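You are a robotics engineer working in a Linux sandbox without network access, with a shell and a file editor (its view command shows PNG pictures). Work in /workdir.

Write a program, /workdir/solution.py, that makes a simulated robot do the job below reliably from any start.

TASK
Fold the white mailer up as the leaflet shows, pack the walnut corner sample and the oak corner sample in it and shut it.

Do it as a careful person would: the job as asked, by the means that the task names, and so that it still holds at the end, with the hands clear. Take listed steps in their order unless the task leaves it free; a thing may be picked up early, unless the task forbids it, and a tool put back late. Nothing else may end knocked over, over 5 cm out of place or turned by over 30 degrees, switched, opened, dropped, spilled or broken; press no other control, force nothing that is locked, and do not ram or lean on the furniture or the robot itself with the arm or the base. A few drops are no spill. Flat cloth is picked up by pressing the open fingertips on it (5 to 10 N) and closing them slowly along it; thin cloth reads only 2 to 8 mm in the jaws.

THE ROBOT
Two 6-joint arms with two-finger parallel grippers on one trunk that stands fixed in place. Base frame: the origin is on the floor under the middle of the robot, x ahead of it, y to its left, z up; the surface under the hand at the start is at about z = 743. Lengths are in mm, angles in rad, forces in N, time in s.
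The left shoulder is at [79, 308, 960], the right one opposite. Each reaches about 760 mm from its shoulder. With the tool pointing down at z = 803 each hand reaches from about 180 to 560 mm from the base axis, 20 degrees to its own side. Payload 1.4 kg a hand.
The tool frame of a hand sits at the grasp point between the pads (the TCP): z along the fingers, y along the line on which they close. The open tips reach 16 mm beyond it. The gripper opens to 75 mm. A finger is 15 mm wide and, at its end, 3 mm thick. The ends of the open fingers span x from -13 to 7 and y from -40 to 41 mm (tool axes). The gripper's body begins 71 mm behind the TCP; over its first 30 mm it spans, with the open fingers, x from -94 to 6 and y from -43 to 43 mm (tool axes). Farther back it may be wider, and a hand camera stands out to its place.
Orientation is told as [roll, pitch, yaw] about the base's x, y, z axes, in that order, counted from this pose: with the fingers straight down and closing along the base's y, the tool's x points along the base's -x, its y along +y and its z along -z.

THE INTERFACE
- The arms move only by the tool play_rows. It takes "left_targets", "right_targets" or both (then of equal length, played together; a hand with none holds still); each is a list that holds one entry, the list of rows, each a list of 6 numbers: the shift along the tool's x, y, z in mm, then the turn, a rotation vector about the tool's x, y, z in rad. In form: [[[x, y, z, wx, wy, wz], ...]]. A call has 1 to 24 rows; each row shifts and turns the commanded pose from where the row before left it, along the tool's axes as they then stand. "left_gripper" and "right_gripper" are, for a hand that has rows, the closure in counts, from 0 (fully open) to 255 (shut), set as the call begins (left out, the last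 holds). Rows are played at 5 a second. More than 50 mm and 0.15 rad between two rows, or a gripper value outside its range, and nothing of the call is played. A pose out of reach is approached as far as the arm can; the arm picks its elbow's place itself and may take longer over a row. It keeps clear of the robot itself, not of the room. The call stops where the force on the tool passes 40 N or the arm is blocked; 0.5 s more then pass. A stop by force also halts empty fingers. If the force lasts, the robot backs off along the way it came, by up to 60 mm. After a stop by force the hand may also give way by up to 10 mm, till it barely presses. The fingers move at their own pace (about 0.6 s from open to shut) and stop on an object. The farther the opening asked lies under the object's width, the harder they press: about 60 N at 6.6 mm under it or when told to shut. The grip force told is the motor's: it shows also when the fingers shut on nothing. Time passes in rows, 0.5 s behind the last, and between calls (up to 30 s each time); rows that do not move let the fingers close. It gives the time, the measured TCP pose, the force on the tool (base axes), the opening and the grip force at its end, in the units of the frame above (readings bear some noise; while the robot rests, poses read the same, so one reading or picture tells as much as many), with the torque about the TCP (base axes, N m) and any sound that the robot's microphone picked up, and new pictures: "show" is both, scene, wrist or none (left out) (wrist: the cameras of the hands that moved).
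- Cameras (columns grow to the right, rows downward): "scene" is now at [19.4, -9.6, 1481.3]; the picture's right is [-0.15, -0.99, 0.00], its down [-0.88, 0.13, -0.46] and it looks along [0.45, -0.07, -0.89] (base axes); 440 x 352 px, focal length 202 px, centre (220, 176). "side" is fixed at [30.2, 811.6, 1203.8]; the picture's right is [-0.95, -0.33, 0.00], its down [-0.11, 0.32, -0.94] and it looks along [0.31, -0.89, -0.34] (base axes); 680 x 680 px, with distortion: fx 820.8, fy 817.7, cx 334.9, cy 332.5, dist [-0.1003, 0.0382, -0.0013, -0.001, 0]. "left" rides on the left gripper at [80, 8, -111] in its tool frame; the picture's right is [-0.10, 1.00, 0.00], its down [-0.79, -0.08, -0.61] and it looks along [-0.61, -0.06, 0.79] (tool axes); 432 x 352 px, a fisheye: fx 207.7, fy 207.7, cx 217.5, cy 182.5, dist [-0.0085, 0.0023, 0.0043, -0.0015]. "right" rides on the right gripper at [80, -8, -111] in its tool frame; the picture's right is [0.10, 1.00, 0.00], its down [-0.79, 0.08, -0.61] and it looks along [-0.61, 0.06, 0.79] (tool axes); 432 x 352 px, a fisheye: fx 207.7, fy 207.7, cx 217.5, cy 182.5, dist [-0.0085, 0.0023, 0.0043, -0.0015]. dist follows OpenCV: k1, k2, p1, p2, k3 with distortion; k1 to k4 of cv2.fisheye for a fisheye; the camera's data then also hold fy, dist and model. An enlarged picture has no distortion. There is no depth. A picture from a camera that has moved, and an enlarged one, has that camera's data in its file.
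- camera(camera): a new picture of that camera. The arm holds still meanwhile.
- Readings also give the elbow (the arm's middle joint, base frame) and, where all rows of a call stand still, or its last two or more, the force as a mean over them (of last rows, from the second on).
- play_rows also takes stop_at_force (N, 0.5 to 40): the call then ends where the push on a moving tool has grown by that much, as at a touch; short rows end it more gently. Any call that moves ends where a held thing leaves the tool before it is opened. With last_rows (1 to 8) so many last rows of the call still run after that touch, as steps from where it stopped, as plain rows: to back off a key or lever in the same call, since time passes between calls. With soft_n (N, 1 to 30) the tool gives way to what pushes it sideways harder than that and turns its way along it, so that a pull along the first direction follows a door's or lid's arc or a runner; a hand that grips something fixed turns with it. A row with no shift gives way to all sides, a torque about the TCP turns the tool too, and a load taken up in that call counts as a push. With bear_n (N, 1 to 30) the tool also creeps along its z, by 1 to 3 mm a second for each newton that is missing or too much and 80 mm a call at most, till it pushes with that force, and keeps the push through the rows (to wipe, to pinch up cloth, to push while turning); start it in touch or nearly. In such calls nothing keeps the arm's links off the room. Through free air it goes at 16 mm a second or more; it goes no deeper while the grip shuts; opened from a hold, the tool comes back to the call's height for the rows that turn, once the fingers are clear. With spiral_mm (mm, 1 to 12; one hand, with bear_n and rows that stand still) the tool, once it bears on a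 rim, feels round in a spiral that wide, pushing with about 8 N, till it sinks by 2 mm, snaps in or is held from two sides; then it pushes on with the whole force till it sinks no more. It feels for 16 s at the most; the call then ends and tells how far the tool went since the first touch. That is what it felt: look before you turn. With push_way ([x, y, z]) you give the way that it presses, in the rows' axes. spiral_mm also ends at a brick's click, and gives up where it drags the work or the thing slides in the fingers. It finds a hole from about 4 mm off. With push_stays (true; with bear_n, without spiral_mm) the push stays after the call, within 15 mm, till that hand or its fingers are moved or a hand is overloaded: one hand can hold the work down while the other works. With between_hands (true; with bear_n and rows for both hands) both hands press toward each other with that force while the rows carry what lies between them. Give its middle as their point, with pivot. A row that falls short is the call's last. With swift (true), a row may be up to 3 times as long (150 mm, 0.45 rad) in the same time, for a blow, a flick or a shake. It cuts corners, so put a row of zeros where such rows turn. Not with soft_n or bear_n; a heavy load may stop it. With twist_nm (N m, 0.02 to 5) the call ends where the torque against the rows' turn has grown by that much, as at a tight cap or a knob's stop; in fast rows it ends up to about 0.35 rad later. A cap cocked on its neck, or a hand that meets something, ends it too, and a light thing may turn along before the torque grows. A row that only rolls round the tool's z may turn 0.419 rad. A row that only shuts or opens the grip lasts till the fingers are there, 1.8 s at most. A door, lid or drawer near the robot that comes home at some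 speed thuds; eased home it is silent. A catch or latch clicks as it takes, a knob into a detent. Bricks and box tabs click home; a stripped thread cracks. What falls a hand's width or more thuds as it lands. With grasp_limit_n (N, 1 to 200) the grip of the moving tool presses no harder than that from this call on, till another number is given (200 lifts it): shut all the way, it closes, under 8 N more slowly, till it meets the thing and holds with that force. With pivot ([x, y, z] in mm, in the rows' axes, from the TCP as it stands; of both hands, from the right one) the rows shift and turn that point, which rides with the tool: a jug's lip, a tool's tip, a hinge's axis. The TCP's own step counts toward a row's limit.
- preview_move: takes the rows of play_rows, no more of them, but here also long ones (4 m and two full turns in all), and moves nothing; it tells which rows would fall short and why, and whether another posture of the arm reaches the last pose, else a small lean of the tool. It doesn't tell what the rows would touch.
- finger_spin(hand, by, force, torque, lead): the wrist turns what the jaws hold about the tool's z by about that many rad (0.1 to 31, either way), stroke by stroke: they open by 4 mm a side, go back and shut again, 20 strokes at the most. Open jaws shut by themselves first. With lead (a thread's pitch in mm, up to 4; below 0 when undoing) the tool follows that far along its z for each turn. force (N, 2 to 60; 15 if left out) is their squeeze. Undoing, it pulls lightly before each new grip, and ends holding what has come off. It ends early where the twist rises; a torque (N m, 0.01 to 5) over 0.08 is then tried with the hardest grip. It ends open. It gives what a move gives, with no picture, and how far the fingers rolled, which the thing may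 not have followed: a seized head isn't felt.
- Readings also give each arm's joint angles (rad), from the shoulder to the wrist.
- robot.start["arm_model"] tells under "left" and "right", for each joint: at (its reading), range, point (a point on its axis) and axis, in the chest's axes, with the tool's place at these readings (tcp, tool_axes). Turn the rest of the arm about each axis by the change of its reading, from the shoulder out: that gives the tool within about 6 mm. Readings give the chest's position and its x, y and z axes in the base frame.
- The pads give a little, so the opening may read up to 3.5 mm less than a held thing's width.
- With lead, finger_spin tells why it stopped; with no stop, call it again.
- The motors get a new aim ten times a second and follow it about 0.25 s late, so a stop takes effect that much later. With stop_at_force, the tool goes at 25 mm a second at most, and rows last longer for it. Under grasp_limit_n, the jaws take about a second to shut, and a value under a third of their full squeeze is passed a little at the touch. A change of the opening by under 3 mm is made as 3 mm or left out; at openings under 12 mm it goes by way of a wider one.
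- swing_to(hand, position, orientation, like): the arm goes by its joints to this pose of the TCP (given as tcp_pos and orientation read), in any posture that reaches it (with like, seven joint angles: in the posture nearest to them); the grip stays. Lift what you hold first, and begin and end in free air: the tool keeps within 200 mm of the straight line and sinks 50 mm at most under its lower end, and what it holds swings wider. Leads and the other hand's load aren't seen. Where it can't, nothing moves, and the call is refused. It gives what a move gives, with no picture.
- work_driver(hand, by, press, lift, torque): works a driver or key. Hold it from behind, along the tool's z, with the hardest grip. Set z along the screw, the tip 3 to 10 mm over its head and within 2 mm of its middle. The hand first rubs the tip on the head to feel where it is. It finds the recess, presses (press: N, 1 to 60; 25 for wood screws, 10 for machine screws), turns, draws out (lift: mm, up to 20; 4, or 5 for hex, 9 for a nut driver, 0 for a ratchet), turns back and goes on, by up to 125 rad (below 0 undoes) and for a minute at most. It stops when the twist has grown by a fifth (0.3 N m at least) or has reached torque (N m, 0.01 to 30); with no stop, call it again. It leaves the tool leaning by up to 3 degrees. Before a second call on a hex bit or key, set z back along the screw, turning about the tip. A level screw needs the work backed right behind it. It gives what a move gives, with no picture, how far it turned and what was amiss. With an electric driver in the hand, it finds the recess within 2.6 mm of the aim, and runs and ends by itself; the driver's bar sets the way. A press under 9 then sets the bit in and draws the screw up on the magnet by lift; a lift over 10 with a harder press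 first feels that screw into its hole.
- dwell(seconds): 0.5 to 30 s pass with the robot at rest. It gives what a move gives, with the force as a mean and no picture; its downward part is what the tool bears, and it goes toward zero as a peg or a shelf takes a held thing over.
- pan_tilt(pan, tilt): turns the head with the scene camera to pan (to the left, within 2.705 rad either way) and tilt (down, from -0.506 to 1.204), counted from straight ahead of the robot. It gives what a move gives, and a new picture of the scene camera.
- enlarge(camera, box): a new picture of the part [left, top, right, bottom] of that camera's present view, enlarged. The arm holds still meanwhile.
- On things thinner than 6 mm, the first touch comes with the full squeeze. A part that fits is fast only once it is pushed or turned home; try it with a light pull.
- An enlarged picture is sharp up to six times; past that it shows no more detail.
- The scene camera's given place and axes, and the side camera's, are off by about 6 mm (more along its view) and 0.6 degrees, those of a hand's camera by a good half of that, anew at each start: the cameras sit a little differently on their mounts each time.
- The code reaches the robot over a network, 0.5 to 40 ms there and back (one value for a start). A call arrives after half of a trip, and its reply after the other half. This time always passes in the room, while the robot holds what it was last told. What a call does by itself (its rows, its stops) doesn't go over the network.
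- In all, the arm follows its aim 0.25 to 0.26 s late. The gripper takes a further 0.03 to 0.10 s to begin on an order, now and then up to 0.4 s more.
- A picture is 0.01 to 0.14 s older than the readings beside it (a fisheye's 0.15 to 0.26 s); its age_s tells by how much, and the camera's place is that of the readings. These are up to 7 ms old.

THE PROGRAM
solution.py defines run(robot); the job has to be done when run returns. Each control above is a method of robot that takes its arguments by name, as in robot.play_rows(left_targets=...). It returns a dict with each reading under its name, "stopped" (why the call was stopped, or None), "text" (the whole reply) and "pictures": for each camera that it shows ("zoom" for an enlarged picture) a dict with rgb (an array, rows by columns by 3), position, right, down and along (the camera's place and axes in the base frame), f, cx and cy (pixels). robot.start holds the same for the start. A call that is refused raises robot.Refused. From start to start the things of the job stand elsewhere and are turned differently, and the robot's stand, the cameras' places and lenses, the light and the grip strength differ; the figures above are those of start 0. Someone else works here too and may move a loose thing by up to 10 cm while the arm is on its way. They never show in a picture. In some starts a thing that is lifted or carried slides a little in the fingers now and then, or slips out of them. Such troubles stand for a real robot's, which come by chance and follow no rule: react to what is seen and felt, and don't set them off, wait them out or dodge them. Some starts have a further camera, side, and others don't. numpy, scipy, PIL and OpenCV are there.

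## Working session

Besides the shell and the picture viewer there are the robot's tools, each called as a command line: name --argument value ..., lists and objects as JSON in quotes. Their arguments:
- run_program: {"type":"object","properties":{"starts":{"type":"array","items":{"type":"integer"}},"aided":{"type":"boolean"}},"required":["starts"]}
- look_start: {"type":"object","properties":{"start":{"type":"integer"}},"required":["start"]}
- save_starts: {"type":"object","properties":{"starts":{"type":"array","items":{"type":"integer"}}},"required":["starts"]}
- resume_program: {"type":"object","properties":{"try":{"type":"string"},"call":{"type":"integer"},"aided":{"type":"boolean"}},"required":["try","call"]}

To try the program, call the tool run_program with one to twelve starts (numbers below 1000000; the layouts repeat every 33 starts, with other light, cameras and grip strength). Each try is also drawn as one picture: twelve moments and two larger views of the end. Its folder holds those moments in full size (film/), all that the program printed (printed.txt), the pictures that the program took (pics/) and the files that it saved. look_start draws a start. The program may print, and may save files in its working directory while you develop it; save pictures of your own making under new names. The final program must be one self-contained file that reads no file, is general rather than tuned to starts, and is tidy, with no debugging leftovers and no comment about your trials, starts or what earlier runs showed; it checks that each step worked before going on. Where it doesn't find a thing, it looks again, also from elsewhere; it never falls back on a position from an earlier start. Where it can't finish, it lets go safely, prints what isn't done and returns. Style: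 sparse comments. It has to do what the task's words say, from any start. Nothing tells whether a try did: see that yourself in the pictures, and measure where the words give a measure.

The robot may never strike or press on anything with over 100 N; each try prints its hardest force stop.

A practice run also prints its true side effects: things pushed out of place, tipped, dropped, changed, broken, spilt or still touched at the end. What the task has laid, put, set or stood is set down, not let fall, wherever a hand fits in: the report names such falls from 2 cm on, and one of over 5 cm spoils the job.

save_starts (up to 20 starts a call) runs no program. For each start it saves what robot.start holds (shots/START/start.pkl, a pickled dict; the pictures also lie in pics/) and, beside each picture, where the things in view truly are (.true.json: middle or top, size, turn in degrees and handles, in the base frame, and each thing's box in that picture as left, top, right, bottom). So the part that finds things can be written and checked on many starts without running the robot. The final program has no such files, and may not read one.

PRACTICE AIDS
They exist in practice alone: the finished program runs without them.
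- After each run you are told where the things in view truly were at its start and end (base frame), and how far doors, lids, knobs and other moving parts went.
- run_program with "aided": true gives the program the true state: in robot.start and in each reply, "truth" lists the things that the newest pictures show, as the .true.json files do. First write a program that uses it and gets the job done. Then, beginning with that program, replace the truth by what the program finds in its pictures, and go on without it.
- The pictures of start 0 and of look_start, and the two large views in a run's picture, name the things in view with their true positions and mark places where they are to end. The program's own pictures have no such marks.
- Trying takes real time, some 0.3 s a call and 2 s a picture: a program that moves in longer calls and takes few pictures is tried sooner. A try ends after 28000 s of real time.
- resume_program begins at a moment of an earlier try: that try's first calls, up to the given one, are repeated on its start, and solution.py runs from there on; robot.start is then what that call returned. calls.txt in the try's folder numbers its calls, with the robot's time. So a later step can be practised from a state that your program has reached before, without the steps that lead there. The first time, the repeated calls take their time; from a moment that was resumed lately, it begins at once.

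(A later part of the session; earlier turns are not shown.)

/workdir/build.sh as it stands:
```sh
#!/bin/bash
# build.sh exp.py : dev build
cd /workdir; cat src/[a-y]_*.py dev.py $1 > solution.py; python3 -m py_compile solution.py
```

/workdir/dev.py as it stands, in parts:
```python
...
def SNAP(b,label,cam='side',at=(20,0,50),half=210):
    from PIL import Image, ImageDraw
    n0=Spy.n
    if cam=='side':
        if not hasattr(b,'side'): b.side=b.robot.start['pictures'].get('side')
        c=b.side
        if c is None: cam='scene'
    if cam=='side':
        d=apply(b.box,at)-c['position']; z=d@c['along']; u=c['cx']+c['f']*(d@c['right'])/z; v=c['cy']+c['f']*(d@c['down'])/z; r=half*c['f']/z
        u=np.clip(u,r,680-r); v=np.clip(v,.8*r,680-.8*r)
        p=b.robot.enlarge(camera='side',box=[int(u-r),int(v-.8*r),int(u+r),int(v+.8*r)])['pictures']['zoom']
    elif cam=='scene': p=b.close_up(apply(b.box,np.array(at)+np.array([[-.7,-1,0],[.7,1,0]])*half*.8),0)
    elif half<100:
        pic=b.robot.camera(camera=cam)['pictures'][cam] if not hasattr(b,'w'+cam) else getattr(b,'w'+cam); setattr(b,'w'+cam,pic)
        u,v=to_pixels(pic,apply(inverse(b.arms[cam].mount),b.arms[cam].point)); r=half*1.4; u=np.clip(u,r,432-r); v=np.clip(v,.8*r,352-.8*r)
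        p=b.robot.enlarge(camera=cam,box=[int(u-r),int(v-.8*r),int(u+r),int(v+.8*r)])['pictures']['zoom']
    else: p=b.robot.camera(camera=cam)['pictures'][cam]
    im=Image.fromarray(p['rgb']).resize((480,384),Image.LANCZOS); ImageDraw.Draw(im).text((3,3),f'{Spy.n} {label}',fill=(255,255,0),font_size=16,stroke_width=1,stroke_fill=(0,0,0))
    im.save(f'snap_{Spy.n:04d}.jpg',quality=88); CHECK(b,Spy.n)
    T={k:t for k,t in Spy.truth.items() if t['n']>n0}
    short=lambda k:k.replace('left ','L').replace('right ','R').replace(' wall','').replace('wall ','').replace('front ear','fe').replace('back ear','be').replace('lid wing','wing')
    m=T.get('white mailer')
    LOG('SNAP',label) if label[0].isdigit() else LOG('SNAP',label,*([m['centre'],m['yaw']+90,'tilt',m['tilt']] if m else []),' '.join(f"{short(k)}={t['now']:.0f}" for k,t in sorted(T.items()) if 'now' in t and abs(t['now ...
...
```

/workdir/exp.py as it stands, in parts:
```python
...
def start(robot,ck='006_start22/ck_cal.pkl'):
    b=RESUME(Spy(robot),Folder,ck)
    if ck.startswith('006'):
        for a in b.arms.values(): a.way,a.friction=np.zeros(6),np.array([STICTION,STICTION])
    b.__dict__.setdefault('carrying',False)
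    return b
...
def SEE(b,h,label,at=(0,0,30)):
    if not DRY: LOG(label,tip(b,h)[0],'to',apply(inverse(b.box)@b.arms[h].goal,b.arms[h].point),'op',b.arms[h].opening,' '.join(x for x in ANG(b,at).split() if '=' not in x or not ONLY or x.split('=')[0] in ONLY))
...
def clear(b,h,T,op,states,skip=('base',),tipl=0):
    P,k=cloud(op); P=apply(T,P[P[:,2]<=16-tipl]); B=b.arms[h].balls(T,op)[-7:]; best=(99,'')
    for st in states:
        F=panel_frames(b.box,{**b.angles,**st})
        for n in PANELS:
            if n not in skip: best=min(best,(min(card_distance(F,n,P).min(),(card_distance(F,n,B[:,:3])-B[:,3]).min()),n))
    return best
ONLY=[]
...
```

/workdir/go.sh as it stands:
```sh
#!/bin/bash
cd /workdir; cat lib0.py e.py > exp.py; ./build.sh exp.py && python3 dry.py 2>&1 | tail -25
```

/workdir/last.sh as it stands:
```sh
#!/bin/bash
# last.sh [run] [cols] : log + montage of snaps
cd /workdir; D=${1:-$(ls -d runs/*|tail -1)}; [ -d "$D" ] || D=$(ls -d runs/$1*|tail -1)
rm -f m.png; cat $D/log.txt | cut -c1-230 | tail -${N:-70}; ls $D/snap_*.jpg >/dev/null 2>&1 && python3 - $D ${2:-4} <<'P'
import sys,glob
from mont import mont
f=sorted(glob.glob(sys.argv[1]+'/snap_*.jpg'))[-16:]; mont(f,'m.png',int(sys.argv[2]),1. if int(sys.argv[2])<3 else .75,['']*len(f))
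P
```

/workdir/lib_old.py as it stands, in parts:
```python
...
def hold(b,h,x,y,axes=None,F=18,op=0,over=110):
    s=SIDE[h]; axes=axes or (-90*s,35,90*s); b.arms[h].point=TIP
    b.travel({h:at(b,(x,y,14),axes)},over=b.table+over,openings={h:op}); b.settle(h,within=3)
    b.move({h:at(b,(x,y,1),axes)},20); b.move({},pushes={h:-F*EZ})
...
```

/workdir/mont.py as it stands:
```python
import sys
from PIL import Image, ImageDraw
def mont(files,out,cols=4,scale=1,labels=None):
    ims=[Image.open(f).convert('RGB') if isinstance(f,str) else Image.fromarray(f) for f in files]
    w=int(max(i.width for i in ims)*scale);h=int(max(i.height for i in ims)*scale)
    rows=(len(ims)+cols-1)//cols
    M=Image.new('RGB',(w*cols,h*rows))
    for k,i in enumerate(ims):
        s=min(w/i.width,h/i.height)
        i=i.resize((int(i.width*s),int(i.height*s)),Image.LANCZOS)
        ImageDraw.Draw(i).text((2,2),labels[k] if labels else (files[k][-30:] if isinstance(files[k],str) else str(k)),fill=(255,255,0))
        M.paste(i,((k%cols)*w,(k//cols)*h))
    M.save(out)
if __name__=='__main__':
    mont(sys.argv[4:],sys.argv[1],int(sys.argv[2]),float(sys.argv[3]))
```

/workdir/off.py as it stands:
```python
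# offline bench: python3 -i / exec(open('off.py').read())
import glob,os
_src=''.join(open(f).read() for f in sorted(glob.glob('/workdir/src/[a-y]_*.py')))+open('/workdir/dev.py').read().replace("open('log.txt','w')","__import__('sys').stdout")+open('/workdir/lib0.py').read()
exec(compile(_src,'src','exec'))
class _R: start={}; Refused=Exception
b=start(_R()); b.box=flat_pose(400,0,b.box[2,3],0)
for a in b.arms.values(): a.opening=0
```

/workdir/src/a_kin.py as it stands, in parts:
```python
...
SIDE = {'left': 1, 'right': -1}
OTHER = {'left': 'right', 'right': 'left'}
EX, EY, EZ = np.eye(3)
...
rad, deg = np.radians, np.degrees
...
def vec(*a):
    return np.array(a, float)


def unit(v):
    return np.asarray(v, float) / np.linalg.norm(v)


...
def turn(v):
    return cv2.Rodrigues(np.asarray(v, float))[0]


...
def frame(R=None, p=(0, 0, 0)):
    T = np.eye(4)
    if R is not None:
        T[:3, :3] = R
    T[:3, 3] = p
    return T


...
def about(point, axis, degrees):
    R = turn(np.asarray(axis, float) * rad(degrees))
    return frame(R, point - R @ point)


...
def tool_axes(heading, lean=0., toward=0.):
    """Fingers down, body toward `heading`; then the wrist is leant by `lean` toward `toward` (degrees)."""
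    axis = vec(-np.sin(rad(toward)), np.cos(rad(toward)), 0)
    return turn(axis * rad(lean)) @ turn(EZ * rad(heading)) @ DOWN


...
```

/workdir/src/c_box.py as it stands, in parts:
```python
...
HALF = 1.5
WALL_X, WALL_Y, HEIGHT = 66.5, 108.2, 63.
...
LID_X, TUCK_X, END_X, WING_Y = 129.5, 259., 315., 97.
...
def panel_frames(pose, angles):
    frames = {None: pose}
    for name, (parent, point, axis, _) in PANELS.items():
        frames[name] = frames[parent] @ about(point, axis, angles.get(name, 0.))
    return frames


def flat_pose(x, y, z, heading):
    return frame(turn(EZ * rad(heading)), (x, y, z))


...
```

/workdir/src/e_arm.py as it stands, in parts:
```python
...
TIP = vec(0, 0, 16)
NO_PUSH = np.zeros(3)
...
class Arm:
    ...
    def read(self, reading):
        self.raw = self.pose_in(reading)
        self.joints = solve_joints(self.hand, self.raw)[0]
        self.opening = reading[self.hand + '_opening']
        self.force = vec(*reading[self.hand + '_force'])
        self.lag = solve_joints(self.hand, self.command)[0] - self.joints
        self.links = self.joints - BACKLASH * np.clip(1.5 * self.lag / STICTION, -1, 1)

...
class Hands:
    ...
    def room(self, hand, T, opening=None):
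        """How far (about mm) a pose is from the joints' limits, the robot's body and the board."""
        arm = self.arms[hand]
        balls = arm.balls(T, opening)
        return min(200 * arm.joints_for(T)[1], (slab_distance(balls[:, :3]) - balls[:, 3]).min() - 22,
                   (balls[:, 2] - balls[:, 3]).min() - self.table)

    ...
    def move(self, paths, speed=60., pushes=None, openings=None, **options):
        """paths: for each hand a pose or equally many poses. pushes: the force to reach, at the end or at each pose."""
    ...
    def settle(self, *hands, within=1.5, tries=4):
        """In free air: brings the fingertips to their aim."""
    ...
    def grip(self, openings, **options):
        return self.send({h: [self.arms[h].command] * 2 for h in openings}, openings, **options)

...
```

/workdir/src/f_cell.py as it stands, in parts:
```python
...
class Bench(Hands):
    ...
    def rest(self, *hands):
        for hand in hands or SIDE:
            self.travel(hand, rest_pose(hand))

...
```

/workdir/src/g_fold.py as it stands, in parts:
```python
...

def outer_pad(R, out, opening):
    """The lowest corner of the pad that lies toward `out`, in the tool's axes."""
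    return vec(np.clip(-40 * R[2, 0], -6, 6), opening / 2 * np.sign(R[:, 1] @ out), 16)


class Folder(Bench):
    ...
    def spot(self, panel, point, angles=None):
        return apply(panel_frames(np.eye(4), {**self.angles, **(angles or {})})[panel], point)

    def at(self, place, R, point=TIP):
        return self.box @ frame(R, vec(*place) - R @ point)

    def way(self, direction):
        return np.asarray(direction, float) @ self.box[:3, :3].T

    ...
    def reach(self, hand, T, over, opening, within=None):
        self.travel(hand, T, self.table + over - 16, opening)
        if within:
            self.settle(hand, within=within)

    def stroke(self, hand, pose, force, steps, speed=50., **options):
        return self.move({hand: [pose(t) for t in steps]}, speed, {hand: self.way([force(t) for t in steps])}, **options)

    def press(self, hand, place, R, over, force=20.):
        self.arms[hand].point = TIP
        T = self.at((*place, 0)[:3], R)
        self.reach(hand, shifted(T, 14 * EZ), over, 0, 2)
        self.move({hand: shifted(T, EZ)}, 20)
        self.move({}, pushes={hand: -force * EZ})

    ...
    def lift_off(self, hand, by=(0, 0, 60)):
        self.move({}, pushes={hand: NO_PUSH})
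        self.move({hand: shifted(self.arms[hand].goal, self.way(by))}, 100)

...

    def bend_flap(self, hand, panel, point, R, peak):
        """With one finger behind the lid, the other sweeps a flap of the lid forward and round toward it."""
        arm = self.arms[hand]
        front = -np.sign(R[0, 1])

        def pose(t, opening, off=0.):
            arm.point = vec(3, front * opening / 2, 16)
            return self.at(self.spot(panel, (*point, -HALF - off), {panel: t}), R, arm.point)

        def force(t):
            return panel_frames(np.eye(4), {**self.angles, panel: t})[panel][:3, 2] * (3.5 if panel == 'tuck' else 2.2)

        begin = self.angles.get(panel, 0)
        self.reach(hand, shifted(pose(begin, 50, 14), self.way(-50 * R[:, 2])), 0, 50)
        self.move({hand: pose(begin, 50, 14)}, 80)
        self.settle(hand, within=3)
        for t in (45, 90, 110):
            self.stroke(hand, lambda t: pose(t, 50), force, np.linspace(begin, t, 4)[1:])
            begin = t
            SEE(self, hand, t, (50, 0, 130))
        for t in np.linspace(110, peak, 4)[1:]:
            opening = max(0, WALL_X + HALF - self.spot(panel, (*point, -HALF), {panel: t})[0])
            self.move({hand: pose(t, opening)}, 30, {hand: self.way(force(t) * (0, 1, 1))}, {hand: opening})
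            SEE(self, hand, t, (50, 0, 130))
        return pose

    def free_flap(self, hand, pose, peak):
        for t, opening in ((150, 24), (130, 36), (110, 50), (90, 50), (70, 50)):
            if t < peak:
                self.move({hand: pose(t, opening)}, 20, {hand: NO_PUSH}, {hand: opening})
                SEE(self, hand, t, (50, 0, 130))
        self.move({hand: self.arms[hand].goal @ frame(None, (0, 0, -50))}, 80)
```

View /workdir/m.png

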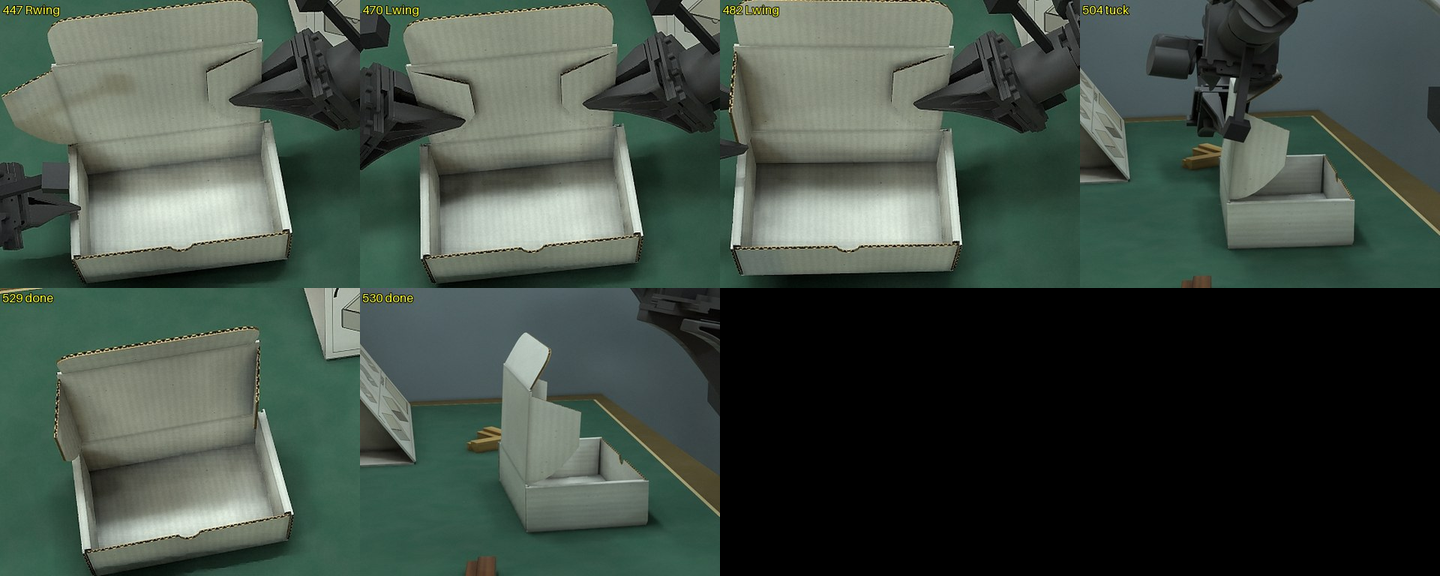

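```bash
cd /workdir
python3 - <<'E'
p='/workdir/src/g_fold.py'; s=open(p).read()
s=s.replace("panel: t})[panel][:3, 2] * (3.5 if panel == 'tuck' else 2.2)","panel: t - 15})[panel][:3, 2] * (5.5 if panel == 'tuck' else 2.2)")
s=s.replace("((150, 24), (130, 36), (110, 50), (90, 50), (70, 50))","((150, 26), (130, 44), (110, 64), (90, 75), (75, 75))")
open(p,'w').write(s)
p='/workdir/dev.py'; s=open(p).read()
s=s.replace(".replace('lid wing','wing')",".replace('lid wing','wing').replace(' flap','')")
open(p,'w').write(s)
E
cat > e.py <<'E'
def run(robot):
    b=start(robot,'081_start22/ck_420.pkl'); ONLY.extend('lid tuck Rwing Lwing'.split())
    b.press(L,(-10,99,65),tool_axes(90,35,120),80,20)
    pr=b.bend_flap(R,'right wing',(186,-139),tool_axes(-90,55,-90),175)
    b.lift_off(L); b.look()
    pt=b.bend_flap(L,'tuck',(301,35),tool_axes(-88,62,95),170); SNAP(b,'1tuck','scene',(30,0,110))
    b.robot.dwell(seconds=30)
    b.free_flap(L,pt,170); b.look(); SNAP(b,'1tuck','side',(30,0,110))
    pl=b.bend_flap(L,'left wing',(186,139),tool_axes(90,55,90),175); SNAP(b,'1Lwing','scene',(30,0,110))
    b.free_flap(L,pl,175)
    b.free_flap(R,pr,175); b.rest(); b.look()
    SNAP(b,'1done','scene',(30,0,110));SNAP(b,'done','side',(30,0,110))
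E
./go.sh
```

```text
dry ok
```

resume_program --try "081_start22" --call 420 --aided true

```text
start 22: the program ran to its end; ended at 709 s after 109 calls; force stops 0; side effects: none; picture: runs/083_start22/film.png
truly, at the start (base frame, mm): white mailer middle [394.0, 32.0, 758.0], turned -81.0 degrees; walnut corner sample middle [514.0, 326.0, 766.0], turned -88.0 degrees; white mailer inside top [398.0, 32.0, 759.0], turned -81.0 degrees; oak corner sample middle [520.0, -260.0, 766.0], turned -50.0 degrees; white mailer left front ear middle [277.0, 150.0, 758.0], turned to -0.0 degrees (shut 90.0, open 0.0); white mailer left outer wall middle [372.0, 170.0, 758.0], turned to 0.0 degrees (shut 90.0, open 0.0); white mailer left wall top middle [366.0, 204.0, 758.0], turned to -0.0 degrees (shut 90.0, open 0.0); white mailer left inner wall middle [361.0, 238.0, 758.0], turned to -0.0 degrees (shut 90.0, open 0.0); white mailer front wall middle [297.0, 16.0, 758.0], turned to 0.0 degrees (shut 90.0, open 0.0); white mailer left back ear middle [468.0, 180.0, 758.0], turned to 0.0 degrees (shut 90.0, open 0.0); white mailer back wall middle [491.0, 47.0, 758.0], turned to 0.0 degrees (shut 90.0, open 0.0); white mailer right front ear middle [320.0, -117.0, 758.0], turned to -0.0 degrees (shut 90.0, open 0.0); white mailer left lid wing middle [568.0, 182.0, 758.0], turned to 0.0 degrees (shut 90.0, open 0.0); white mailer right outer wall middle [416.0, -106.0, 758.0], turned to 0.0 degrees (shut 90.0, open 0.0); white mailer lid middle [586.0, 63.0, 758.0], turned to -0.0 degrees (shut 90.0, open 0.0); packing work board middle [523.0, -49.0, 752.0], turned -81.0 degrees
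truly, at the end (base frame, mm): white mailer middle [393.0, 62.0, 758.0], turned -86.0 degrees; walnut corner sample middle [514.0, 326.0, 766.0], turned -88.0 degrees; white mailer inside top [397.0, 62.0, 759.0], turned -86.0 degrees; oak corner sample middle [522.0, -250.0, 766.0], turned -53.0 degrees; white mailer left lid wing middle [444.0, 186.0, 887.0], turned to 9.8 degrees (shut 90.0, open 0.0); white mailer left wall top middle [385.0, 167.0, 821.0], turned to 92.7 degrees (shut 90.0, open 0.0); white mailer left outer wall middle [385.0, 170.0, 790.0], turned to 89.6 degrees (shut 90.0, open 0.0); white mailer left inner wall middle [385.0, 163.0, 790.0], turned to 86.6 degrees (shut 90.0, open 0.0); white mailer tuck flap middle [445.0, 66.0, 977.0], turned to 20.4 degrees (shut 90.0, open 0.0); shirt mount middle [257.0, 686.0, 755.0], turned -78.0 degrees; white mailer lid middle [457.0, 67.0, 886.0], turned to 0.8 degrees (shut 90.0, open 0.0); white mailer front wall middle [326.0, 57.0, 789.0], turned to 89.5 degrees (shut 90.0, open 0.0); white mailer right wall top middle [401.0, -43.0, 821.0], turned to 83.8 degrees (shut 90.0, open 0.0); white mailer right front ear middle [364.0, -46.0, 788.0], turned to 89.6 degrees (shut 90.0, open 0.0); white mailer right lid wing middle [441.0, -26.0, 887.0], turned to 103.6 degrees (shut 90.0, open 0.0); white mailer right outer wall middle [401.0, -46.0, 790.0], turned to 89.6 degrees (shut 90.0, open 0.0)
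truly, parts that move: white mailer left front ear turns from 90 (shut) to 0 (open) degrees: -0 at the start, -0 to -0 on the way, -0 at the end; white mailer left outer wall turns from 90 (shut) to 0 (open) degrees: 0 at the start, 0 to 90.4 on the way, 89.6 at the end; white mailer left wall top turns from 90 (shut) to 0 (open) degrees: -0 at the start, -0 to 92.9 on the way, 92.7 at the end; white mailer left inner wall turns from 90 (shut) to 0 (open) degrees: -0 at the start, -0 to 86.6 on the way, 86.6 at the end; white mailer front wall turns from 90 (shut) to 0 (open) degrees: 0 at the start, 0 to 89.5 on the way, 89.5 at the end; white mailer left back ear turns from 90 (shut) to 0 (open) degrees: 0 at the start, 0 to 0 on the way, 0 at the end; white mailer back wall turns from 90 (shut) to 0 (open) degrees: 0 at the start, 0 to 91.2 on the way, 90.5 at the end; white mailer right front ear turns from 90 (shut) to 0 (open) degrees: -0 at the start, -0 to 89.6 on the way, 89.6 at the end
```

```bash
cd /workdir && N=50 ./last.sh | tail -n +7
```

```text
[448] look  (399,36,5) t3 back=90 Linner=86 Lwing=9 Louter=90 Ltop=93 Rfe=90 Rinner=96 Rwing=172 Router=90 Rtop=84
[454] 45 [ 36.4  34.8 223.9] to [ 39.9  35.  223.5] op 49.8 (400,40,7) t2 Lwing=9 lid=6 Rwing=172 tuck=23
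[456] 90 [ 40.5  33.  208.7] to [ 26.2  35.  194.4] op 49.8 (400,40,7) t2 Lwing=9 lid=6 Rwing=172 tuck=34
[458] 110 [ 48.4  31.2 199.1] to [ 28.1  35.  180. ] op 49.8 (400,41,7) t1 Lwing=9 lid=6 Rwing=172 tuck=38
[460] 130.0 [ 56.4  32.8 187.6] to [ 34.8  35.  167. ] op 32.3 (400,41,7) t1 Lwing=9 lid=6 Rwing=172 tuck=42
[462] 150.0 [ 63.8  31.5 181.9] to [ 45.5  35.  157.1] op 22.0 (400,41,7) t1 Lwing=9 lid=5 Rwing=172 tuck=46
[464] 170.0 [ 80.8  29.9 175.6] to [ 59.   35.  151.5] op 8.0 (399,42,7) t1 Lwing=9 lid=4 Rwing=172 tuck=28
[465] SNAP 1tuck
[468] 150 [ 70.9  34.4 172.4] to [ 45.5  35.  157.1] op 25.5 (397,43,9) t1 Lwing=9 lid=7 Rwing=172 tuck=26
[470] 130 [ 60.6  36.3 172.5] to [ 34.8  35.  167. ] op 43.7 (394,45,10) t1 Lwing=9 lid=8 Rwing=172 tuck=26
[472] 110 [ 52.7  37.2 181.7] to [ 28.1  35.  180. ] op 63.5 (390,46,11) t2 Lwing=9 lid=6 Rwing=172 tuck=26
[474] 90 [ 46.5  37.4 192. ] to [ 26.2  35.  194.4] op 74.5 (389,47,11) t1 Lwing=9 lid=4 Rwing=172 tuck=31
[476] 75 [ 44.   36.9 199.4] to [ 28.1  35.  205.2] op 74.9 (389,47,10) t1 Lwing=9 lid=3 Rwing=172 tuck=32
[479] look  (388,48,8) t1 back=91 front=89 Lwing=9 Ltop=93 lid=1 Rfe=90 Rinner=96 Rwing=172 Router=90 Rtop=84 tuck=28
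[480] SNAP 1tuck
[490] 45 [ 24.6 127.7 113.9] to [ 34.9 127.8 118.5] op 49.8 (394,48,5) t1 Lwing=12 Rwing=172 tuck=20
[492] 90 [ 23.4 102.  115.4] to [ 21.6  98.5 118. ] op 49.8 (395,44,6) t1 Lwing=14 lid=-1 Rwing=172 tuck=20
[494] 110 [ 28.2  88.5 114.8] to [ 23.6  84.  118.1] op 49.8 (397,41,5) t1 Lwing=11 Rwing=172 tuck=20
[496] 131.67 [ 40.6  74.5 114.2] to [ 31.2  70.2 118.3] op 36.9 (398,37,6) t1 Lwing=12 lid=-1 Rwing=172 tuck=20
[498] 153.33 [ 54.9  71.1 115.3] to [ 43.4  60.1 118.8] op 25.5 (398,36,5) t1 Lwing=2 lid=-1 Rwing=172 tuck=20
[500] 175.0 [ 72.6  68.8 114.9] to [ 58.4  55.3 119.3] op 9.5 (398,35,5) t1 Lwing=4 lid=-1 Rwing=172 tuck=20
[501] SNAP 1Lwing
[503] 150 [ 53.9  70.3 114. ] to [ 41.3  61.4 118.7] op 26.6 (398,36,5) t1 Lwing=17 lid=-1 Rwing=172 tuck=20
[505] 130 [ 35.1  74.5 110.9] to [ 30.4  71.2 118.3] op 44.1 (395,42,5) t0 Lwing=10 lid=-1 Rwing=172 tuck=20
[507] 110 [ 20.9  85.  112.4] to [ 23.6  84.  118.1] op 63.8 (398,44,5) t0 Lwing=10 lid=-1 Rwing=172 tuck=20
[509] 90 [ 18.9  99.7 113.3] to [ 21.6  98.5 118. ] op 74.9 (399,44,5) t0 Lwing=10 lid=-1 Rwing=172 tuck=20
[511] 75 [ 20.2 109.4 112.2] to [ 23.4 109.3 118.1] op 74.9 (399,44,4) t0 Lwing=10 lid=-1 Rwing=172 tuck=20
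[514] 150 [ 42.2 -63.6 114.3] to [ 41.3 -61.4 118.7] op 23.9 (393,61,4) t0 Lwing=10 lid=1 Rwing=142 tuck=20
[516] 130 [ 30.5 -71.7 115.5] to [ 30.4 -71.2 118.3] op 44.1 (393,62,4) t0 Lwing=10 lid=1 Rwing=117 tuck=20
[518] 110 [ 25.8 -84.4 118. ] to [ 23.6 -84.  118.1] op 63.8 (393,62,4) t0 Lwing=10 lid=1 Rwing=104 tuck=20
[520] 90 [ 23.7 -98.4 118.2] to [ 21.6 -98.5 118. ] op 74.9 (393,62,4) t0 Lwing=10 lid=1 Rwing=104 tuck=20
[522] 75 [  25.  -109.8  118.7] to [  23.4 -109.3  118.1] op 74.9 (393,62,4) t0 Lwing=10 lid=1 Rwing=104 tuck=20
[527] look  (393,62,4) t0 front=90 Linner=87 Lwing=10 Louter=90 Ltop=93 lid=1 Rfe=90 Rwing=104 Router=90 Rtop=84 tuck=20
[528] SNAP 1done
[529] SNAP done [393.0, 62.0, 758.0] 4.0 tilt 0 front=90 Linner=87 Lwing=10 Louter=90 Ltop=93 lid=1 Rfe=90 Rwing=104 Router=90 Rtop=84 tuck=20
```

View /workdir/m.png

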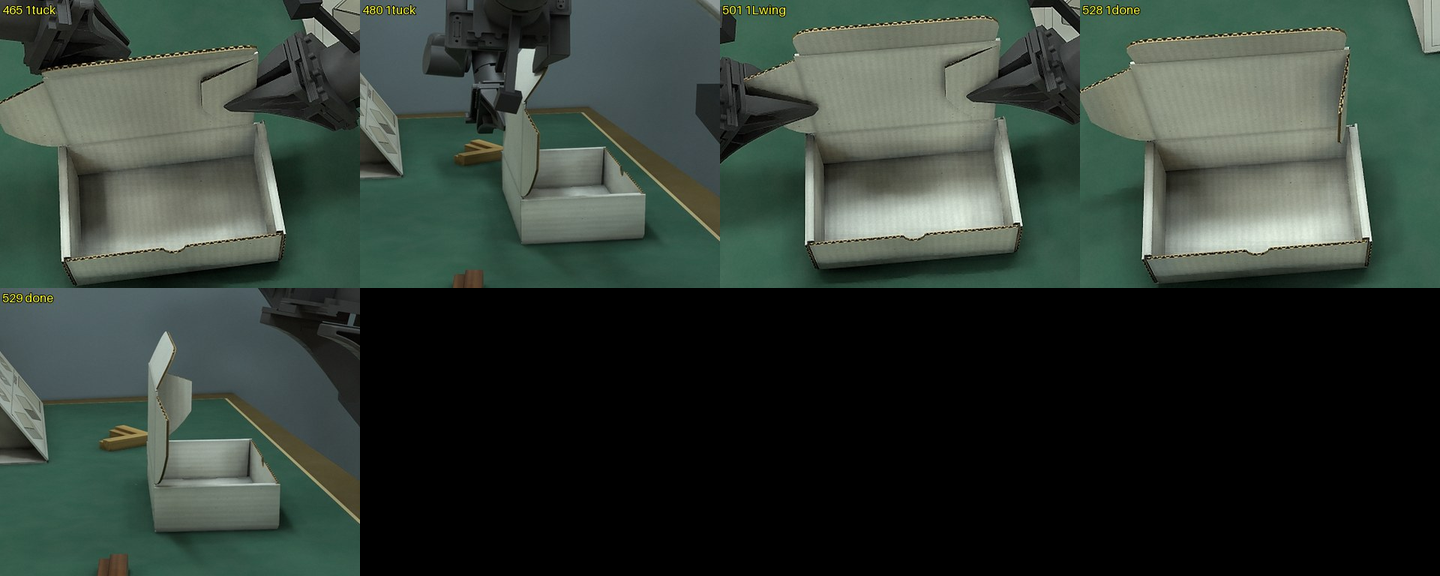

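```bash
cd /workdir
cat > q.py <<'E'
exec(open('off.py').read())
b.angles.update({'back':90,'front':90,**{f'{s} {k}':90 for s in SIDE for k in ('outer','top','inner','front ear','back ear')}})
for hdg in (-10,0,10):
  b.box=flat_pose(400,0,b.box[2,3],hdg)
  for hd,ln in ((-90,85),(-90,75),(-90,65),(-90,50),(90,48),(90,35)):
    Rm=tool_axes(hd,ln,90); T0=frame(Rm,vec(66.5,62,192.5+26)-Rm@TIP)
    P=[b.box@about(vec(66.5,0,192.5),-EY,t)@T0 for t in (0,30,60,90,110,130,145)]
    print(hdg,hd,ln,[int(b.room(L,T,0)) for T in P], [clear(b,L,T,3,[{'tuck':t}],('base','tuck'))[0].round() for T,t in zip(P,(0,30,60,90,110,130,145))] if hdg==0 else '')
E
python3 q.py | sed 's/np.float64//g'
```

```text
-10 -90 85 [16, 15, 15, 15, -70, -146, -186] 
-10 -90 75 [51, 53, 56, 20, -80, -149, -183] 
-10 -90 65 [63, 94, 101, 7, -98, -164, -192] 
-10 -90 50 [38, 139, 124, -7, -123, -183, -204] 
-10 90 48 [62, 91, 93, 21, -85, -157, -192] 
-10 90 35 [41, 79, 85, 4, -111, -180, -208] 
0 -90 85 [33, 43, 51, 14, -34, -69, -85] [(19.0), (19.0), (19.0), (19.0), (10.0), (-1.0), (-1.0)]
0 -90 75 [62, 80, 95, 1, -76, -128, -152] [(19.0), (19.0), (19.0), (19.0), (16.0), (4.0), (-1.0)]
0 -90 65 [95, 121, 111, -9, -104, -159, -182] [(19.0), (19.0), (19.0), (19.0), (17.0), (-0.0), (-1.0)]
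0 -90 50 [94, 179, 109, -18, -132, -187, -205] [(20.0), (20.0), (20.0), (20.0), (17.0), (5.0), (-1.0)]
0 90 48 [45, 50, 69, 1, -99, -166, -198] [(19.0), (19.0), (19.0), (19.0), (11.0), (-1.0), (-1.0)]
0 90 35 [41, 42, 62, -11, -129, -194, -221] [(21.0), (21.0), (21.0), (20.0), (18.0), (-1.0), (-1.0)]
10 -90 85 [65, 81, 70, -5, -47, -74, -83] 
10 -90 75 [86, 116, 89, -16, -88, -131, -148] 
10 -90 65 [115, 157, 87, -23, -117, -166, -184] 
10 -90 50 [143, 186, 96, -24, -140, -194, -210] 
10 90 48 [-2, 12, 47, -16, -117, -180, -209] 
10 90 35 [0, 6, 39, -24, -148, -212, -236] 
```

```bash
cd /workdir && python3 - <<'E'
p='/workdir/src/g_fold.py'; s=open(p).read()
s=s.replace("""            return panel_frames(np.eye(4), {**self.angles, panel: t - 15})[panel][:3, 2] * (5.5 if panel == 'tuck' else 2.2)
""","""            if panel == 'tuck':
                return unit(vec(WALL_X, 0, HEIGHT) - self.spot(panel, (point[0], 0, 0), {panel: t})) * np.interp(t, (40, 90), (0, 7))
            return panel_frames(np.eye(4), {**self.angles, panel: t - 15})[panel][:3, 2] * 2.2
""")
s=s.replace("for t in (45, 90, 110):","for t in np.linspace(begin, 110, 4)[1:]:")
s=s.rstrip('\n')+'''

    def hold_wall(self, hand):
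        s = SIDE[hand]
        self.press(hand, (-10, 103 * s, 65), tool_axes(90 * s, 35, 120 * s), 80, 20)

    def twist_tuck(self, hand):
        s, arm = SIDE[hand], self.arms[hand]
        arm.point = TIP
        R = tool_axes(-90 * s, 70, 90 * s)
        crease = vec(WALL_X, 0, HEIGHT + TUCK_X - LID_X)

        def pose(t, off=0.):
            return self.box @ about(crease, -EY, t) @ frame(R, crease + (0, 60 * s, 24) - R @ (TIP + off * EZ))

        self.reach(hand, pose(0, 60), 0, 60)
        self.move({hand: pose(0)}, 60)
        self.settle(hand, within=3)
        self.grip({hand: 0})
        SEE(self, hand, 'pinch', (50, 0, 130))
        self.move({hand: [pose(t) for t in np.linspace(10, 88, 8)]}, 80)
        SEE(self, hand, 'twist', (50, 0, 130))
        self.move({hand: [pose(t) for t in (70, 55, 42)]}, 80)
        self.grip({hand: 50})
        self.move({hand: pose(42, 65)}, 80)


'''
open(p,'w').write(s)
E
cat > e.py <<'E'
def run(robot):
    b=start(robot,'081_start22/ck_420.pkl'); ONLY.extend('lid tuck Rwing Lwing'.split())
    b.hold_wall(R); b.twist_tuck(L); b.look()
    pt=b.bend_flap(L,'tuck',(301,35),tool_axes(-88,62,95),170); SNAP(b,'1tuck','scene',(30,0,110))
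    b.robot.dwell(seconds=30)
    b.free_flap(L,pt,170); b.look(); SNAP(b,'1tuck','side',(30,0,110))
E
./go.sh
```

```text
TIGHT ['run:1263', 'twist_tuck:1095'] left joint -9 slab 60 board 151 gap 180 [-15.  23. 157. -90. -47.  89.] [ 43.  60. 193.]
TIGHT ['run:1263', 'twist_tuck:1097'] left joint -9 slab 60 board 151 gap 180 [-15.  23. 157. -90. -47.  89.] [ 43.  60. 193.]
dry ok
```

resume_program --try "081_start22" --call 420 --aided true

```text
start 22: the program crashed; ended at 601 s after 14 calls; force stops 0; side effects: sample mailer flap is still touched; sample mailer right side is still touched; sample mailer right roll is still touched; picture: runs/084_start22/film.png
truly, at the start (base frame, mm): white mailer middle [394.0, 32.0, 758.0], turned -81.0 degrees; walnut corner sample middle [514.0, 326.0, 766.0], turned -88.0 degrees; white mailer inside top [398.0, 32.0, 759.0], turned -81.0 degrees; oak corner sample middle [520.0, -260.0, 766.0], turned -50.0 degrees; white mailer left front ear middle [277.0, 150.0, 758.0], turned to -0.0 degrees (shut 90.0, open 0.0); white mailer left outer wall middle [372.0, 170.0, 758.0], turned to 0.0 degrees (shut 90.0, open 0.0); white mailer left wall top middle [366.0, 204.0, 758.0], turned to -0.0 degrees (shut 90.0, open 0.0); white mailer left inner wall middle [361.0, 238.0, 758.0], turned to -0.0 degrees (shut 90.0, open 0.0); white mailer front wall middle [297.0, 16.0, 758.0], turned to 0.0 degrees (shut 90.0, open 0.0); white mailer left back ear middle [468.0, 180.0, 758.0], turned to 0.0 degrees (shut 90.0, open 0.0); white mailer back wall middle [491.0, 47.0, 758.0], turned to 0.0 degrees (shut 90.0, open 0.0); white mailer right front ear middle [320.0, -117.0, 758.0], turned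 to -0.0 degrees (shut 90.0, open 0.0); white mailer left lid wing middle [568.0, 182.0, 758.0], turned to 0.0 degrees (shut 90.0, open 0.0); white mailer right outer wall middle [416.0, -106.0, 758.0], turned to 0.0 degrees (shut 90.0, open 0.0); white mailer lid middle [586.0, 63.0, 758.0], turned to -0.0 degrees (shut 90.0, open 0.0); packing work board middle [523.0, -49.0, 752.0], turned -81.0 degrees
truly, at the end (base frame, mm): white mailer middle [399.0, 29.0, 758.0], turned -84.0 degrees; walnut corner sample middle [514.0, 326.0, 766.0], turned -88.0 degrees; white mailer inside top [403.0, 29.0, 759.0], turned -84.0 degrees; oak corner sample middle [522.0, -250.0, 766.0], turned -53.0 degrees; white mailer right wall top middle [410.0, -76.0, 821.0], turned to 83.9 degrees (shut 90.0, open 0.0); white mailer right outer wall middle [410.0, -79.0, 790.0], turned to 89.6 degrees (shut 90.0, open 0.0); white mailer right inner wall middle [409.0, -72.0, 791.0], turned to 95.4 degrees (shut 90.0, open 0.0); white mailer right front ear middle [373.0, -80.0, 788.0], turned to 89.6 degrees (shut 90.0, open 0.0); white mailer tuck flap middle [463.0, 36.0, 979.0], turned to -0.1 degrees (shut 90.0, open 0.0); white mailer right lid wing middle [477.0, -84.0, 887.0], turned to 1.1 degrees (shut 90.0, open 0.0); white mailer left lid wing middle [448.0, 155.0, 887.0], turned to 9.1 degrees (shut 90.0, open 0.0); white mailer lid middle [464.0, 36.0, 886.0], turned to 1.2 degrees (shut 90.0, open 0.0); white mailer front wall middle [332.0, 22.0, 789.0], turned to 89.3 degrees (shut 90.0, open 0.0); white mailer back wall middle [465.0, 36.0, 790.0], turned to 89.6 degrees (shut 90.0, open 0.0); packing work board middle [523.0, -49.0, 752.0], turned -81.0 degrees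; white mailer left wall top middle [388.0, 133.0, 821.0], turned to 92.9 degrees (shut 90.0, open 0.0)
truly, parts that move: white mailer left front ear turns from 90 (shut) to 0 (open) degrees: -0 at the start, -0 to -0 on the way, -0 at the end; white mailer left outer wall turns from 90 (shut) to 0 (open) degrees: 0 at the start, 0 to 89.6 on the way, 89.6 at the end; white mailer left wall top turns from 90 (shut) to 0 (open) degrees: -0 at the start, -0 to 92.9 on the way, 92.9 at the end; white mailer left inner wall turns from 90 (shut) to 0 (open) degrees: -0 at the start, -0 to 86.5 on the way, 86.5 at the end; white mailer front wall turns from 90 (shut) to 0 (open) degrees: 0 at the start, 0 to 89.3 on the way, 89.3 at the end; white mailer left back ear turns from 90 (shut) to 0 (open) degrees: 0 at the start, 0 to 0 on the way, 0 at the end; white mailer back wall turns from 90 (shut) to 0 (open) degrees: 0 at the start, 0 to 89.6 on the way, 89.6 at the end; white mailer right front ear turns from 90 (shut) to 0 (open) degrees: -0 at the start, -0 to 89.6 on the way, 89.6 at the end
Traceback (most recent call last):
  File "solution.py", line 1263, in run
    b.hold_wall(R); b.twist_tuck(L); b.look()
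                    ~~~~~~~~~~~~^^^
  File "solution.py", line 1095, in twist_tuck
    self.move({hand: [pose(t) for t in np.linspace(10, 88, 8)]}, 80)
    ~~~~~~~~~^^^^^^^^^^^^^^^^^^^^^^^^^^^^^^^^^^^^^^^^^^^^^^^^^^^^^^^
  File "solution.py", line 600, in move
    raise Trouble(f'a pose is out of the {hand} hand\'s reach')
<run_path>.Trouble: a pose is out of the left hand's reach
```

```bash
cd /workdir && N=50 ./last.sh
```

```text
[434] pinch [ 65.1  60.3 215.3] to [ 66.5  60.  216.5] op 2.3 (399,29,6) t0 Lwing=9 lid=1 Rwing=1
```

```bash
cd /workdir && python3 - <<'E'
p='/workdir/src/g_fold.py'; s=open(p).read()
s=s.replace("R = tool_axes(-90 * s, 70, 90 * s)\n        crease","R = tool_axes(-90 * s, 78, 90 * s)\n        crease")
s=s.replace("[pose(t) for t in np.linspace(10, 88, 8)]}","[pose(t) for t in range(10, 91, 4) if self.room(hand, pose(t)) > 2]}")
open(p,'w').write(s)
E
./go.sh
```

```text
dry ok
```

resume_program --try "081_start22" --call 420 --aided true

```text
start 22: the program ran to its end; ended at 662 s after 54 calls; force stops 0; side effects: sample mailer right roll is still touched; picture: runs/085_start22/film.png
truly, at the start (base frame, mm): white mailer middle [394.0, 32.0, 758.0], turned -81.0 degrees; walnut corner sample middle [514.0, 326.0, 766.0], turned -88.0 degrees; white mailer inside top [398.0, 32.0, 759.0], turned -81.0 degrees; oak corner sample middle [520.0, -260.0, 766.0], turned -50.0 degrees; white mailer left front ear middle [277.0, 150.0, 758.0], turned to -0.0 degrees (shut 90.0, open 0.0); white mailer left outer wall middle [372.0, 170.0, 758.0], turned to 0.0 degrees (shut 90.0, open 0.0); white mailer left wall top middle [366.0, 204.0, 758.0], turned to -0.0 degrees (shut 90.0, open 0.0); white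 mailer left inner wall middle [361.0, 238.0, 758.0], turned to -0.0 degrees (shut 90.0, open 0.0); white mailer front wall middle [297.0, 16.0, 758.0], turned to 0.0 degrees (shut 90.0, open 0.0); white mailer left back ear middle [468.0, 180.0, 758.0], turned to 0.0 degrees (shut 90.0, open 0.0); white mailer back wall middle [491.0, 47.0, 758.0], turned to 0.0 degrees (shut 90.0, open 0.0); white mailer right front ear middle [320.0, -117.0, 758.0], turned to -0.0 degrees (shut 90.0, open 0.0); white mailer left lid wing middle [568.0, 182.0, 758.0], turned to 0.0 degrees (shut 90.0, open 0.0); white mailer right outer wall middle [416.0, -106.0, 758.0], turned to 0.0 degrees (shut 90.0, open 0.0); white mailer lid middle [586.0, 63.0, 758.0], turned to -0.0 degrees (shut 90.0, open 0.0); packing work board middle [523.0, -49.0, 752.0], turned -81.0 degrees
truly, at the end (base frame, mm): white mailer middle [398.0, 29.0, 758.0], turned -84.0 degrees; walnut corner sample middle [514.0, 326.0, 766.0], turned -88.0 degrees; white mailer inside top [402.0, 29.0, 759.0], turned -84.0 degrees; oak corner sample middle [522.0, -250.0, 766.0], turned -53.0 degrees; white mailer right wall top middle [410.0, -75.0, 821.0], turned to 83.9 degrees (shut 90.0, open 0.0); white mailer right inner wall middle [409.0, -72.0, 791.0], turned to 95.4 degrees (shut 90.0, open 0.0); white mailer right outer wall middle [410.0, -79.0, 790.0], turned to 89.7 degrees (shut 90.0, open 0.0); white mailer right front ear middle [373.0, -79.0, 788.0], turned to 89.6 degrees (shut 90.0, open 0.0); white mailer right lid wing middle [459.0, -86.0, 885.0], turned to 1.1 degrees (shut 90.0, open 0.0); white mailer tuck flap middle [407.0, 30.0, 962.0], turned to 40.8 degrees (shut 90.0, open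 0.0); white mailer left lid wing middle [429.0, 153.0, 884.0], turned to 10.8 degrees (shut 90.0, open 0.0); white mailer front wall middle [332.0, 22.0, 789.0], turned to 89.4 degrees (shut 90.0, open 0.0); white mailer lid middle [447.0, 34.0, 884.0], turned to 13.9 degrees (shut 90.0, open 0.0); white mailer back wall middle [464.0, 36.0, 790.0], turned to 91.1 degrees (shut 90.0, open 0.0); packing work board middle [523.0, -49.0, 752.0], turned -81.0 degrees; white mailer left wall top middle [387.0, 134.0, 821.0], turned to 92.8 degrees (shut 90.0, open 0.0)
truly, parts that move: white mailer left front ear turns from 90 (shut) to 0 (open) degrees: -0 at the start, -0 to -0 on the way, -0 at the end; white mailer left outer wall turns from 90 (shut) to 0 (open) degrees: 0 at the start, 0 to 89.6 on the way, 89.6 at the end; white mailer left wall top turns from 90 (shut) to 0 (open) degrees: -0 at the start, -0 to 92.9 on the way, 92.8 at the end; white mailer left inner wall turns from 90 (shut) to 0 (open) degrees: -0 at the start, -0 to 86.5 on the way, 86.5 at the end; white mailer front wall turns from 90 (shut) to 0 (open) degrees: 0 at the start, 0 to 89.4 on the way, 89.4 at the end; white mailer left back ear turns from 90 (shut) to 0 (open) degrees: 0 at the start, 0 to 0 on the way, 0 at the end; white mailer back wall turns from 90 (shut) to 0 (open) degrees: 0 at the start, 0 to 91.2 on the way, 91.1 at the end; white mailer right front ear turns from 90 (shut) to 0 (open) degrees: -0 at the start, -0 to 89.9 on the way, 89.6 at the end
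```

```bash
cd /workdir && N=50 ./last.sh
```

```text
[434] pinch [ 65.7  61.2 214.1] to [ 66.5  60.  216.5] op 2.3 (399,29,6) t0 Lwing=9 lid=1 Rwing=1
[436] twist [ 42.7  62.3 193.6] to [ 42.6  60.  194.2] op 2.3 (399,29,6) t0 Lwing=9 lid=1 Rwing=1 tuck=85
[441] look  (399,29,6) t0 back=90 front=89 Lwing=9 Ltop=93 lid=1 Rfe=90 Rinner=95 Rwing=1 Router=90 Rtop=84 tuck=42
[448] 64.33 [ 26.5  37.7 209.2] to [ 28.6  35.  211.8] op 49.8 (399,29,6) t0 Lwing=9 lid=6 Rwing=1 tuck=57
[450] 87.17 [ 34.7  40.7 186.7] to [ 24.   35.  195.8] op 49.8 (399,29,6) t0 Lwing=9 lid=15 Rwing=1 tuck=42
[452] 110.0 [ 30.2  46.  156. ] to [ 26.   35.  179.3] op 49.8 (399,29,6) t0 Lwing=9 lid=25 Rwing=1 tuck=41
[454] 130.0 [ 23.4  48.4 135.9] to [ 33.   35.  166.4] op 35.0 (399,29,6) t0 Lwing=9 lid=32 Rwing=1 tuck=41
[456] 150.0 [ 30.9  48.4 124.9] to [ 43.9  35.  156.7] op 23.6 (399,29,6) t0 Lwing=9 lid=31 Rwing=1 tuck=41
[458] 170.0 [ 44.7  50.  116.5] to [ 57.4  35.  151.3] op 10.6 (399,29,6) t0 Lwing=11 lid=27 Rwing=1 tuck=41
[459] SNAP 1tuck
[462] 150 [ 43.7  45.3 146.8] to [ 43.9  35.  156.7] op 25.5 (398,29,6) t0 Lwing=11 lid=23 Rwing=1 tuck=41
[464] 130 [ 40.   40.7 162.7] to [ 33.   35.  166.4] op 44.5 (398,29,6) t0 Lwing=11 lid=20 Rwing=1 tuck=41
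[466] 110 [ 29.8  37.8 174.2] to [ 26.   35.  179.3] op 64.2 (398,29,6) t0 Lwing=11 lid=20 Rwing=1 tuck=41
[468] 90 [ 26.2  36.7 189.2] to [ 23.9  35.  193.7] op 74.9 (398,29,6) t0 Lwing=11 lid=18 Rwing=1 tuck=41
[470] 75 [ 24.7  36.5 200. ] to [ 25.7  35.  204.5] op 74.9 (398,29,6) t0 Lwing=11 lid=14 Rwing=1 tuck=41
[473] look  (398,29,6) t0 back=91 front=89 Lwing=11 Ltop=93 lid=14 Rfe=90 Rinner=95 Rwing=1 Router=90 Rtop=84 tuck=41
[474] SNAP 1tuck
```

```bash
cd /workdir
python3 - <<'E'
p='/workdir/src/g_fold.py'; s=open(p).read()
i=s.index("    def bend_flap"); 
s=s[:i]+'''    def hold_wall(self, hand):
        s = SIDE[hand]
        self.press(hand, (-10, 103 * s, 65), tool_axes(90 * s, 35, 120 * s), 80, 20)

    def flap_pose(self, hand, panel, t, opening, off=0.):
        """The jaws astride a crease of the upright lid, with the front pad's end on the flap."""
        s = SIDE[hand]
        R, point = ((tool_axes(-88 * s, 62, 95 * s), (301, 35 * s)) if panel == 'tuck' else
                    (tool_axes(90 * s, 55, 90 * s), (186, 139 * s)))
        self.arms[hand].point = vec(3, -np.sign(R[0, 1]) * opening / 2, 16)
        return self.at(self.spot(panel, (*point, -HALF - off), {panel: t}), R, self.arms[hand].point)

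    def squeeze_flap(self, hand, panel, push):
        for t in (130, 150, 175):
            opening = 42 * np.sin(rad(t)) + 2 if t < 170 else 0
            self.move({hand: self.flap_pose(hand, panel, t, max(opening, 8))}, 30,
                      {hand: self.way(push) * (175 - t) / 50}, {hand: opening})
            SEE(self, hand, t, (50, 0, 130))

    def free_flap(self, hand, panel):
        for t, opening in ((150, 26), (130, 44), (110, 64), (85, 75)):
            self.move({hand: self.flap_pose(hand, panel, t, opening)}, 20, {hand: NO_PUSH}, {hand: opening})
            SEE(self, hand, t, (50, 0, 130))
        self.move({hand: backed(self.arms[hand].goal, 50)}, 80)

    def fold_wing(self, hand):
        panel = hand + ' wing'
        begin = self.angles.get(panel, 0)

        def force(t):
            return 2.2 * vec(-np.cos(rad(t - 10)), -SIDE[hand] * np.sin(rad(t - 10)), 0)

        T = self.flap_pose(hand, panel, begin, 58, 18)
        self.reach(hand, backed(T, 50), 0, 58)
        self.move({hand: T}, 80)
        self.stroke(hand, lambda t: self.flap_pose(hand, panel, t, 58), force, np.linspace(begin, 112, 8)[1:])
        self.squeeze_flap(hand, panel, (0, -2 * SIDE[hand], 0))

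    def fold_tuck(self, hand):
        """One hand pinches the tuck flap and turns it level; the other takes it over and lays it against the lid."""
        s, other = SIDE[hand], OTHER[hand]
        grasp = turn(EY * np.pi / 2) @ tool_axes(-90 * s, 78, 90 * s)
        self.arms[hand].point = TIP

        def pose(t):
            return panel_frames(self.box, {**self.angles, 'tuck': t})['tuck'] @ frame(grasp, vec(283, 64 * s, 0) - grasp @ TIP)

        self.reach(hand, backed(pose(0), 60), 0, 60)
        self.move({hand: pose(0)}, 60)
        self.settle(hand, within=3)
        self.grip({hand: 0})
        self.move({}, pushes={hand: -7 * EZ})
        turns = [t for t in range(10, 91, 4) if self.room(hand, pose(t)) > 2]
        self.move({hand: [pose(t) for t in turns]}, 80)
        self.angles['tuck'] = turns[-1]
        SEE(self, hand, 'twist', (50, 0, 130))
        self.reach(other, self.flap_pose(other, 'tuck', turns[-1], 58, 14), 0, 58, 2.5)
        self.move({other: self.flap_pose(other, 'tuck', turns[-1] + 4, 58)}, 20, {other: -6 * EZ})
        SEE(self, other, 'on', (50, 0, 130))
        self.move({}, pushes={hand: NO_PUSH}, openings={hand: 30})
        self.move({hand: backed(pose(turns[-1]), 70)}, 80)
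        SEE(self, other, 'taken', (50, 0, 130))
        self.move({other: self.flap_pose(other, 'tuck', 112, 50)}, 20, {other: self.way((1.5, 0, -7))}, {other: 50})
        SEE(self, other, 112, (50, 0, 130))
        self.squeeze_flap(other, 'tuck', (0, 0, -7))


'''
s=s.replace("def outer_pad(","def backed(T, by):\n    return T @ frame(None, (0, 0, -by))\n\n\ndef outer_pad(")
open(p,'w').write(s)
E
cat > e.py <<'E'
def run(robot):
    b=start(robot,'081_start22/ck_420.pkl'); ONLY.extend('lid tuck Rwing Lwing'.split())
    b.fold_tuck(L); SNAP(b,'1tuck','scene',(30,0,110))
    b.robot.dwell(seconds=30)
    b.free_flap(R,'tuck'); b.look(); SNAP(b,'1tuck','side',(30,0,110))
    for h in (R,L):
        b.hold_wall(OTHER[h]); b.fold_wing(h); b.free_flap(h,h+' wing'); b.lift_off(OTHER[h],(0,0,20)); b.look()
    b.rest(); b.look(); SNAP(b,'1done','scene',(30,0,110))
E
./go.sh
```

```text
TIGHT ['run:1274', 'fold_tuck:1099'] left joint 3 slab 82 board 151 gap 496 [-10.  25. 151. -87. -60.  89.] [ 49.  64. 193.]
TIGHT ['run:1274', 'fold_tuck:1105'] left joint 3 slab 82 board 151 gap 210 [-10.  25. 151. -87. -60.  89.] [ 49.  64. 193.]
TIGHT ['run:1274', 'fold_tuck:1106'] left joint -2 slab 67 board 151 gap 210 [  1.  23. 156. -89. -72.  90.] [ 37. 119. 194.]
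TIGHT ['run:1278', 'hold_wall:1048', 'press:825', 'reach:815', 'travel:666'] left joint -1 slab 64 board 152 gap 215 [  4.  22. 157. -88. -75.  90.] [ 34. 132. 194.]
dry ok
```

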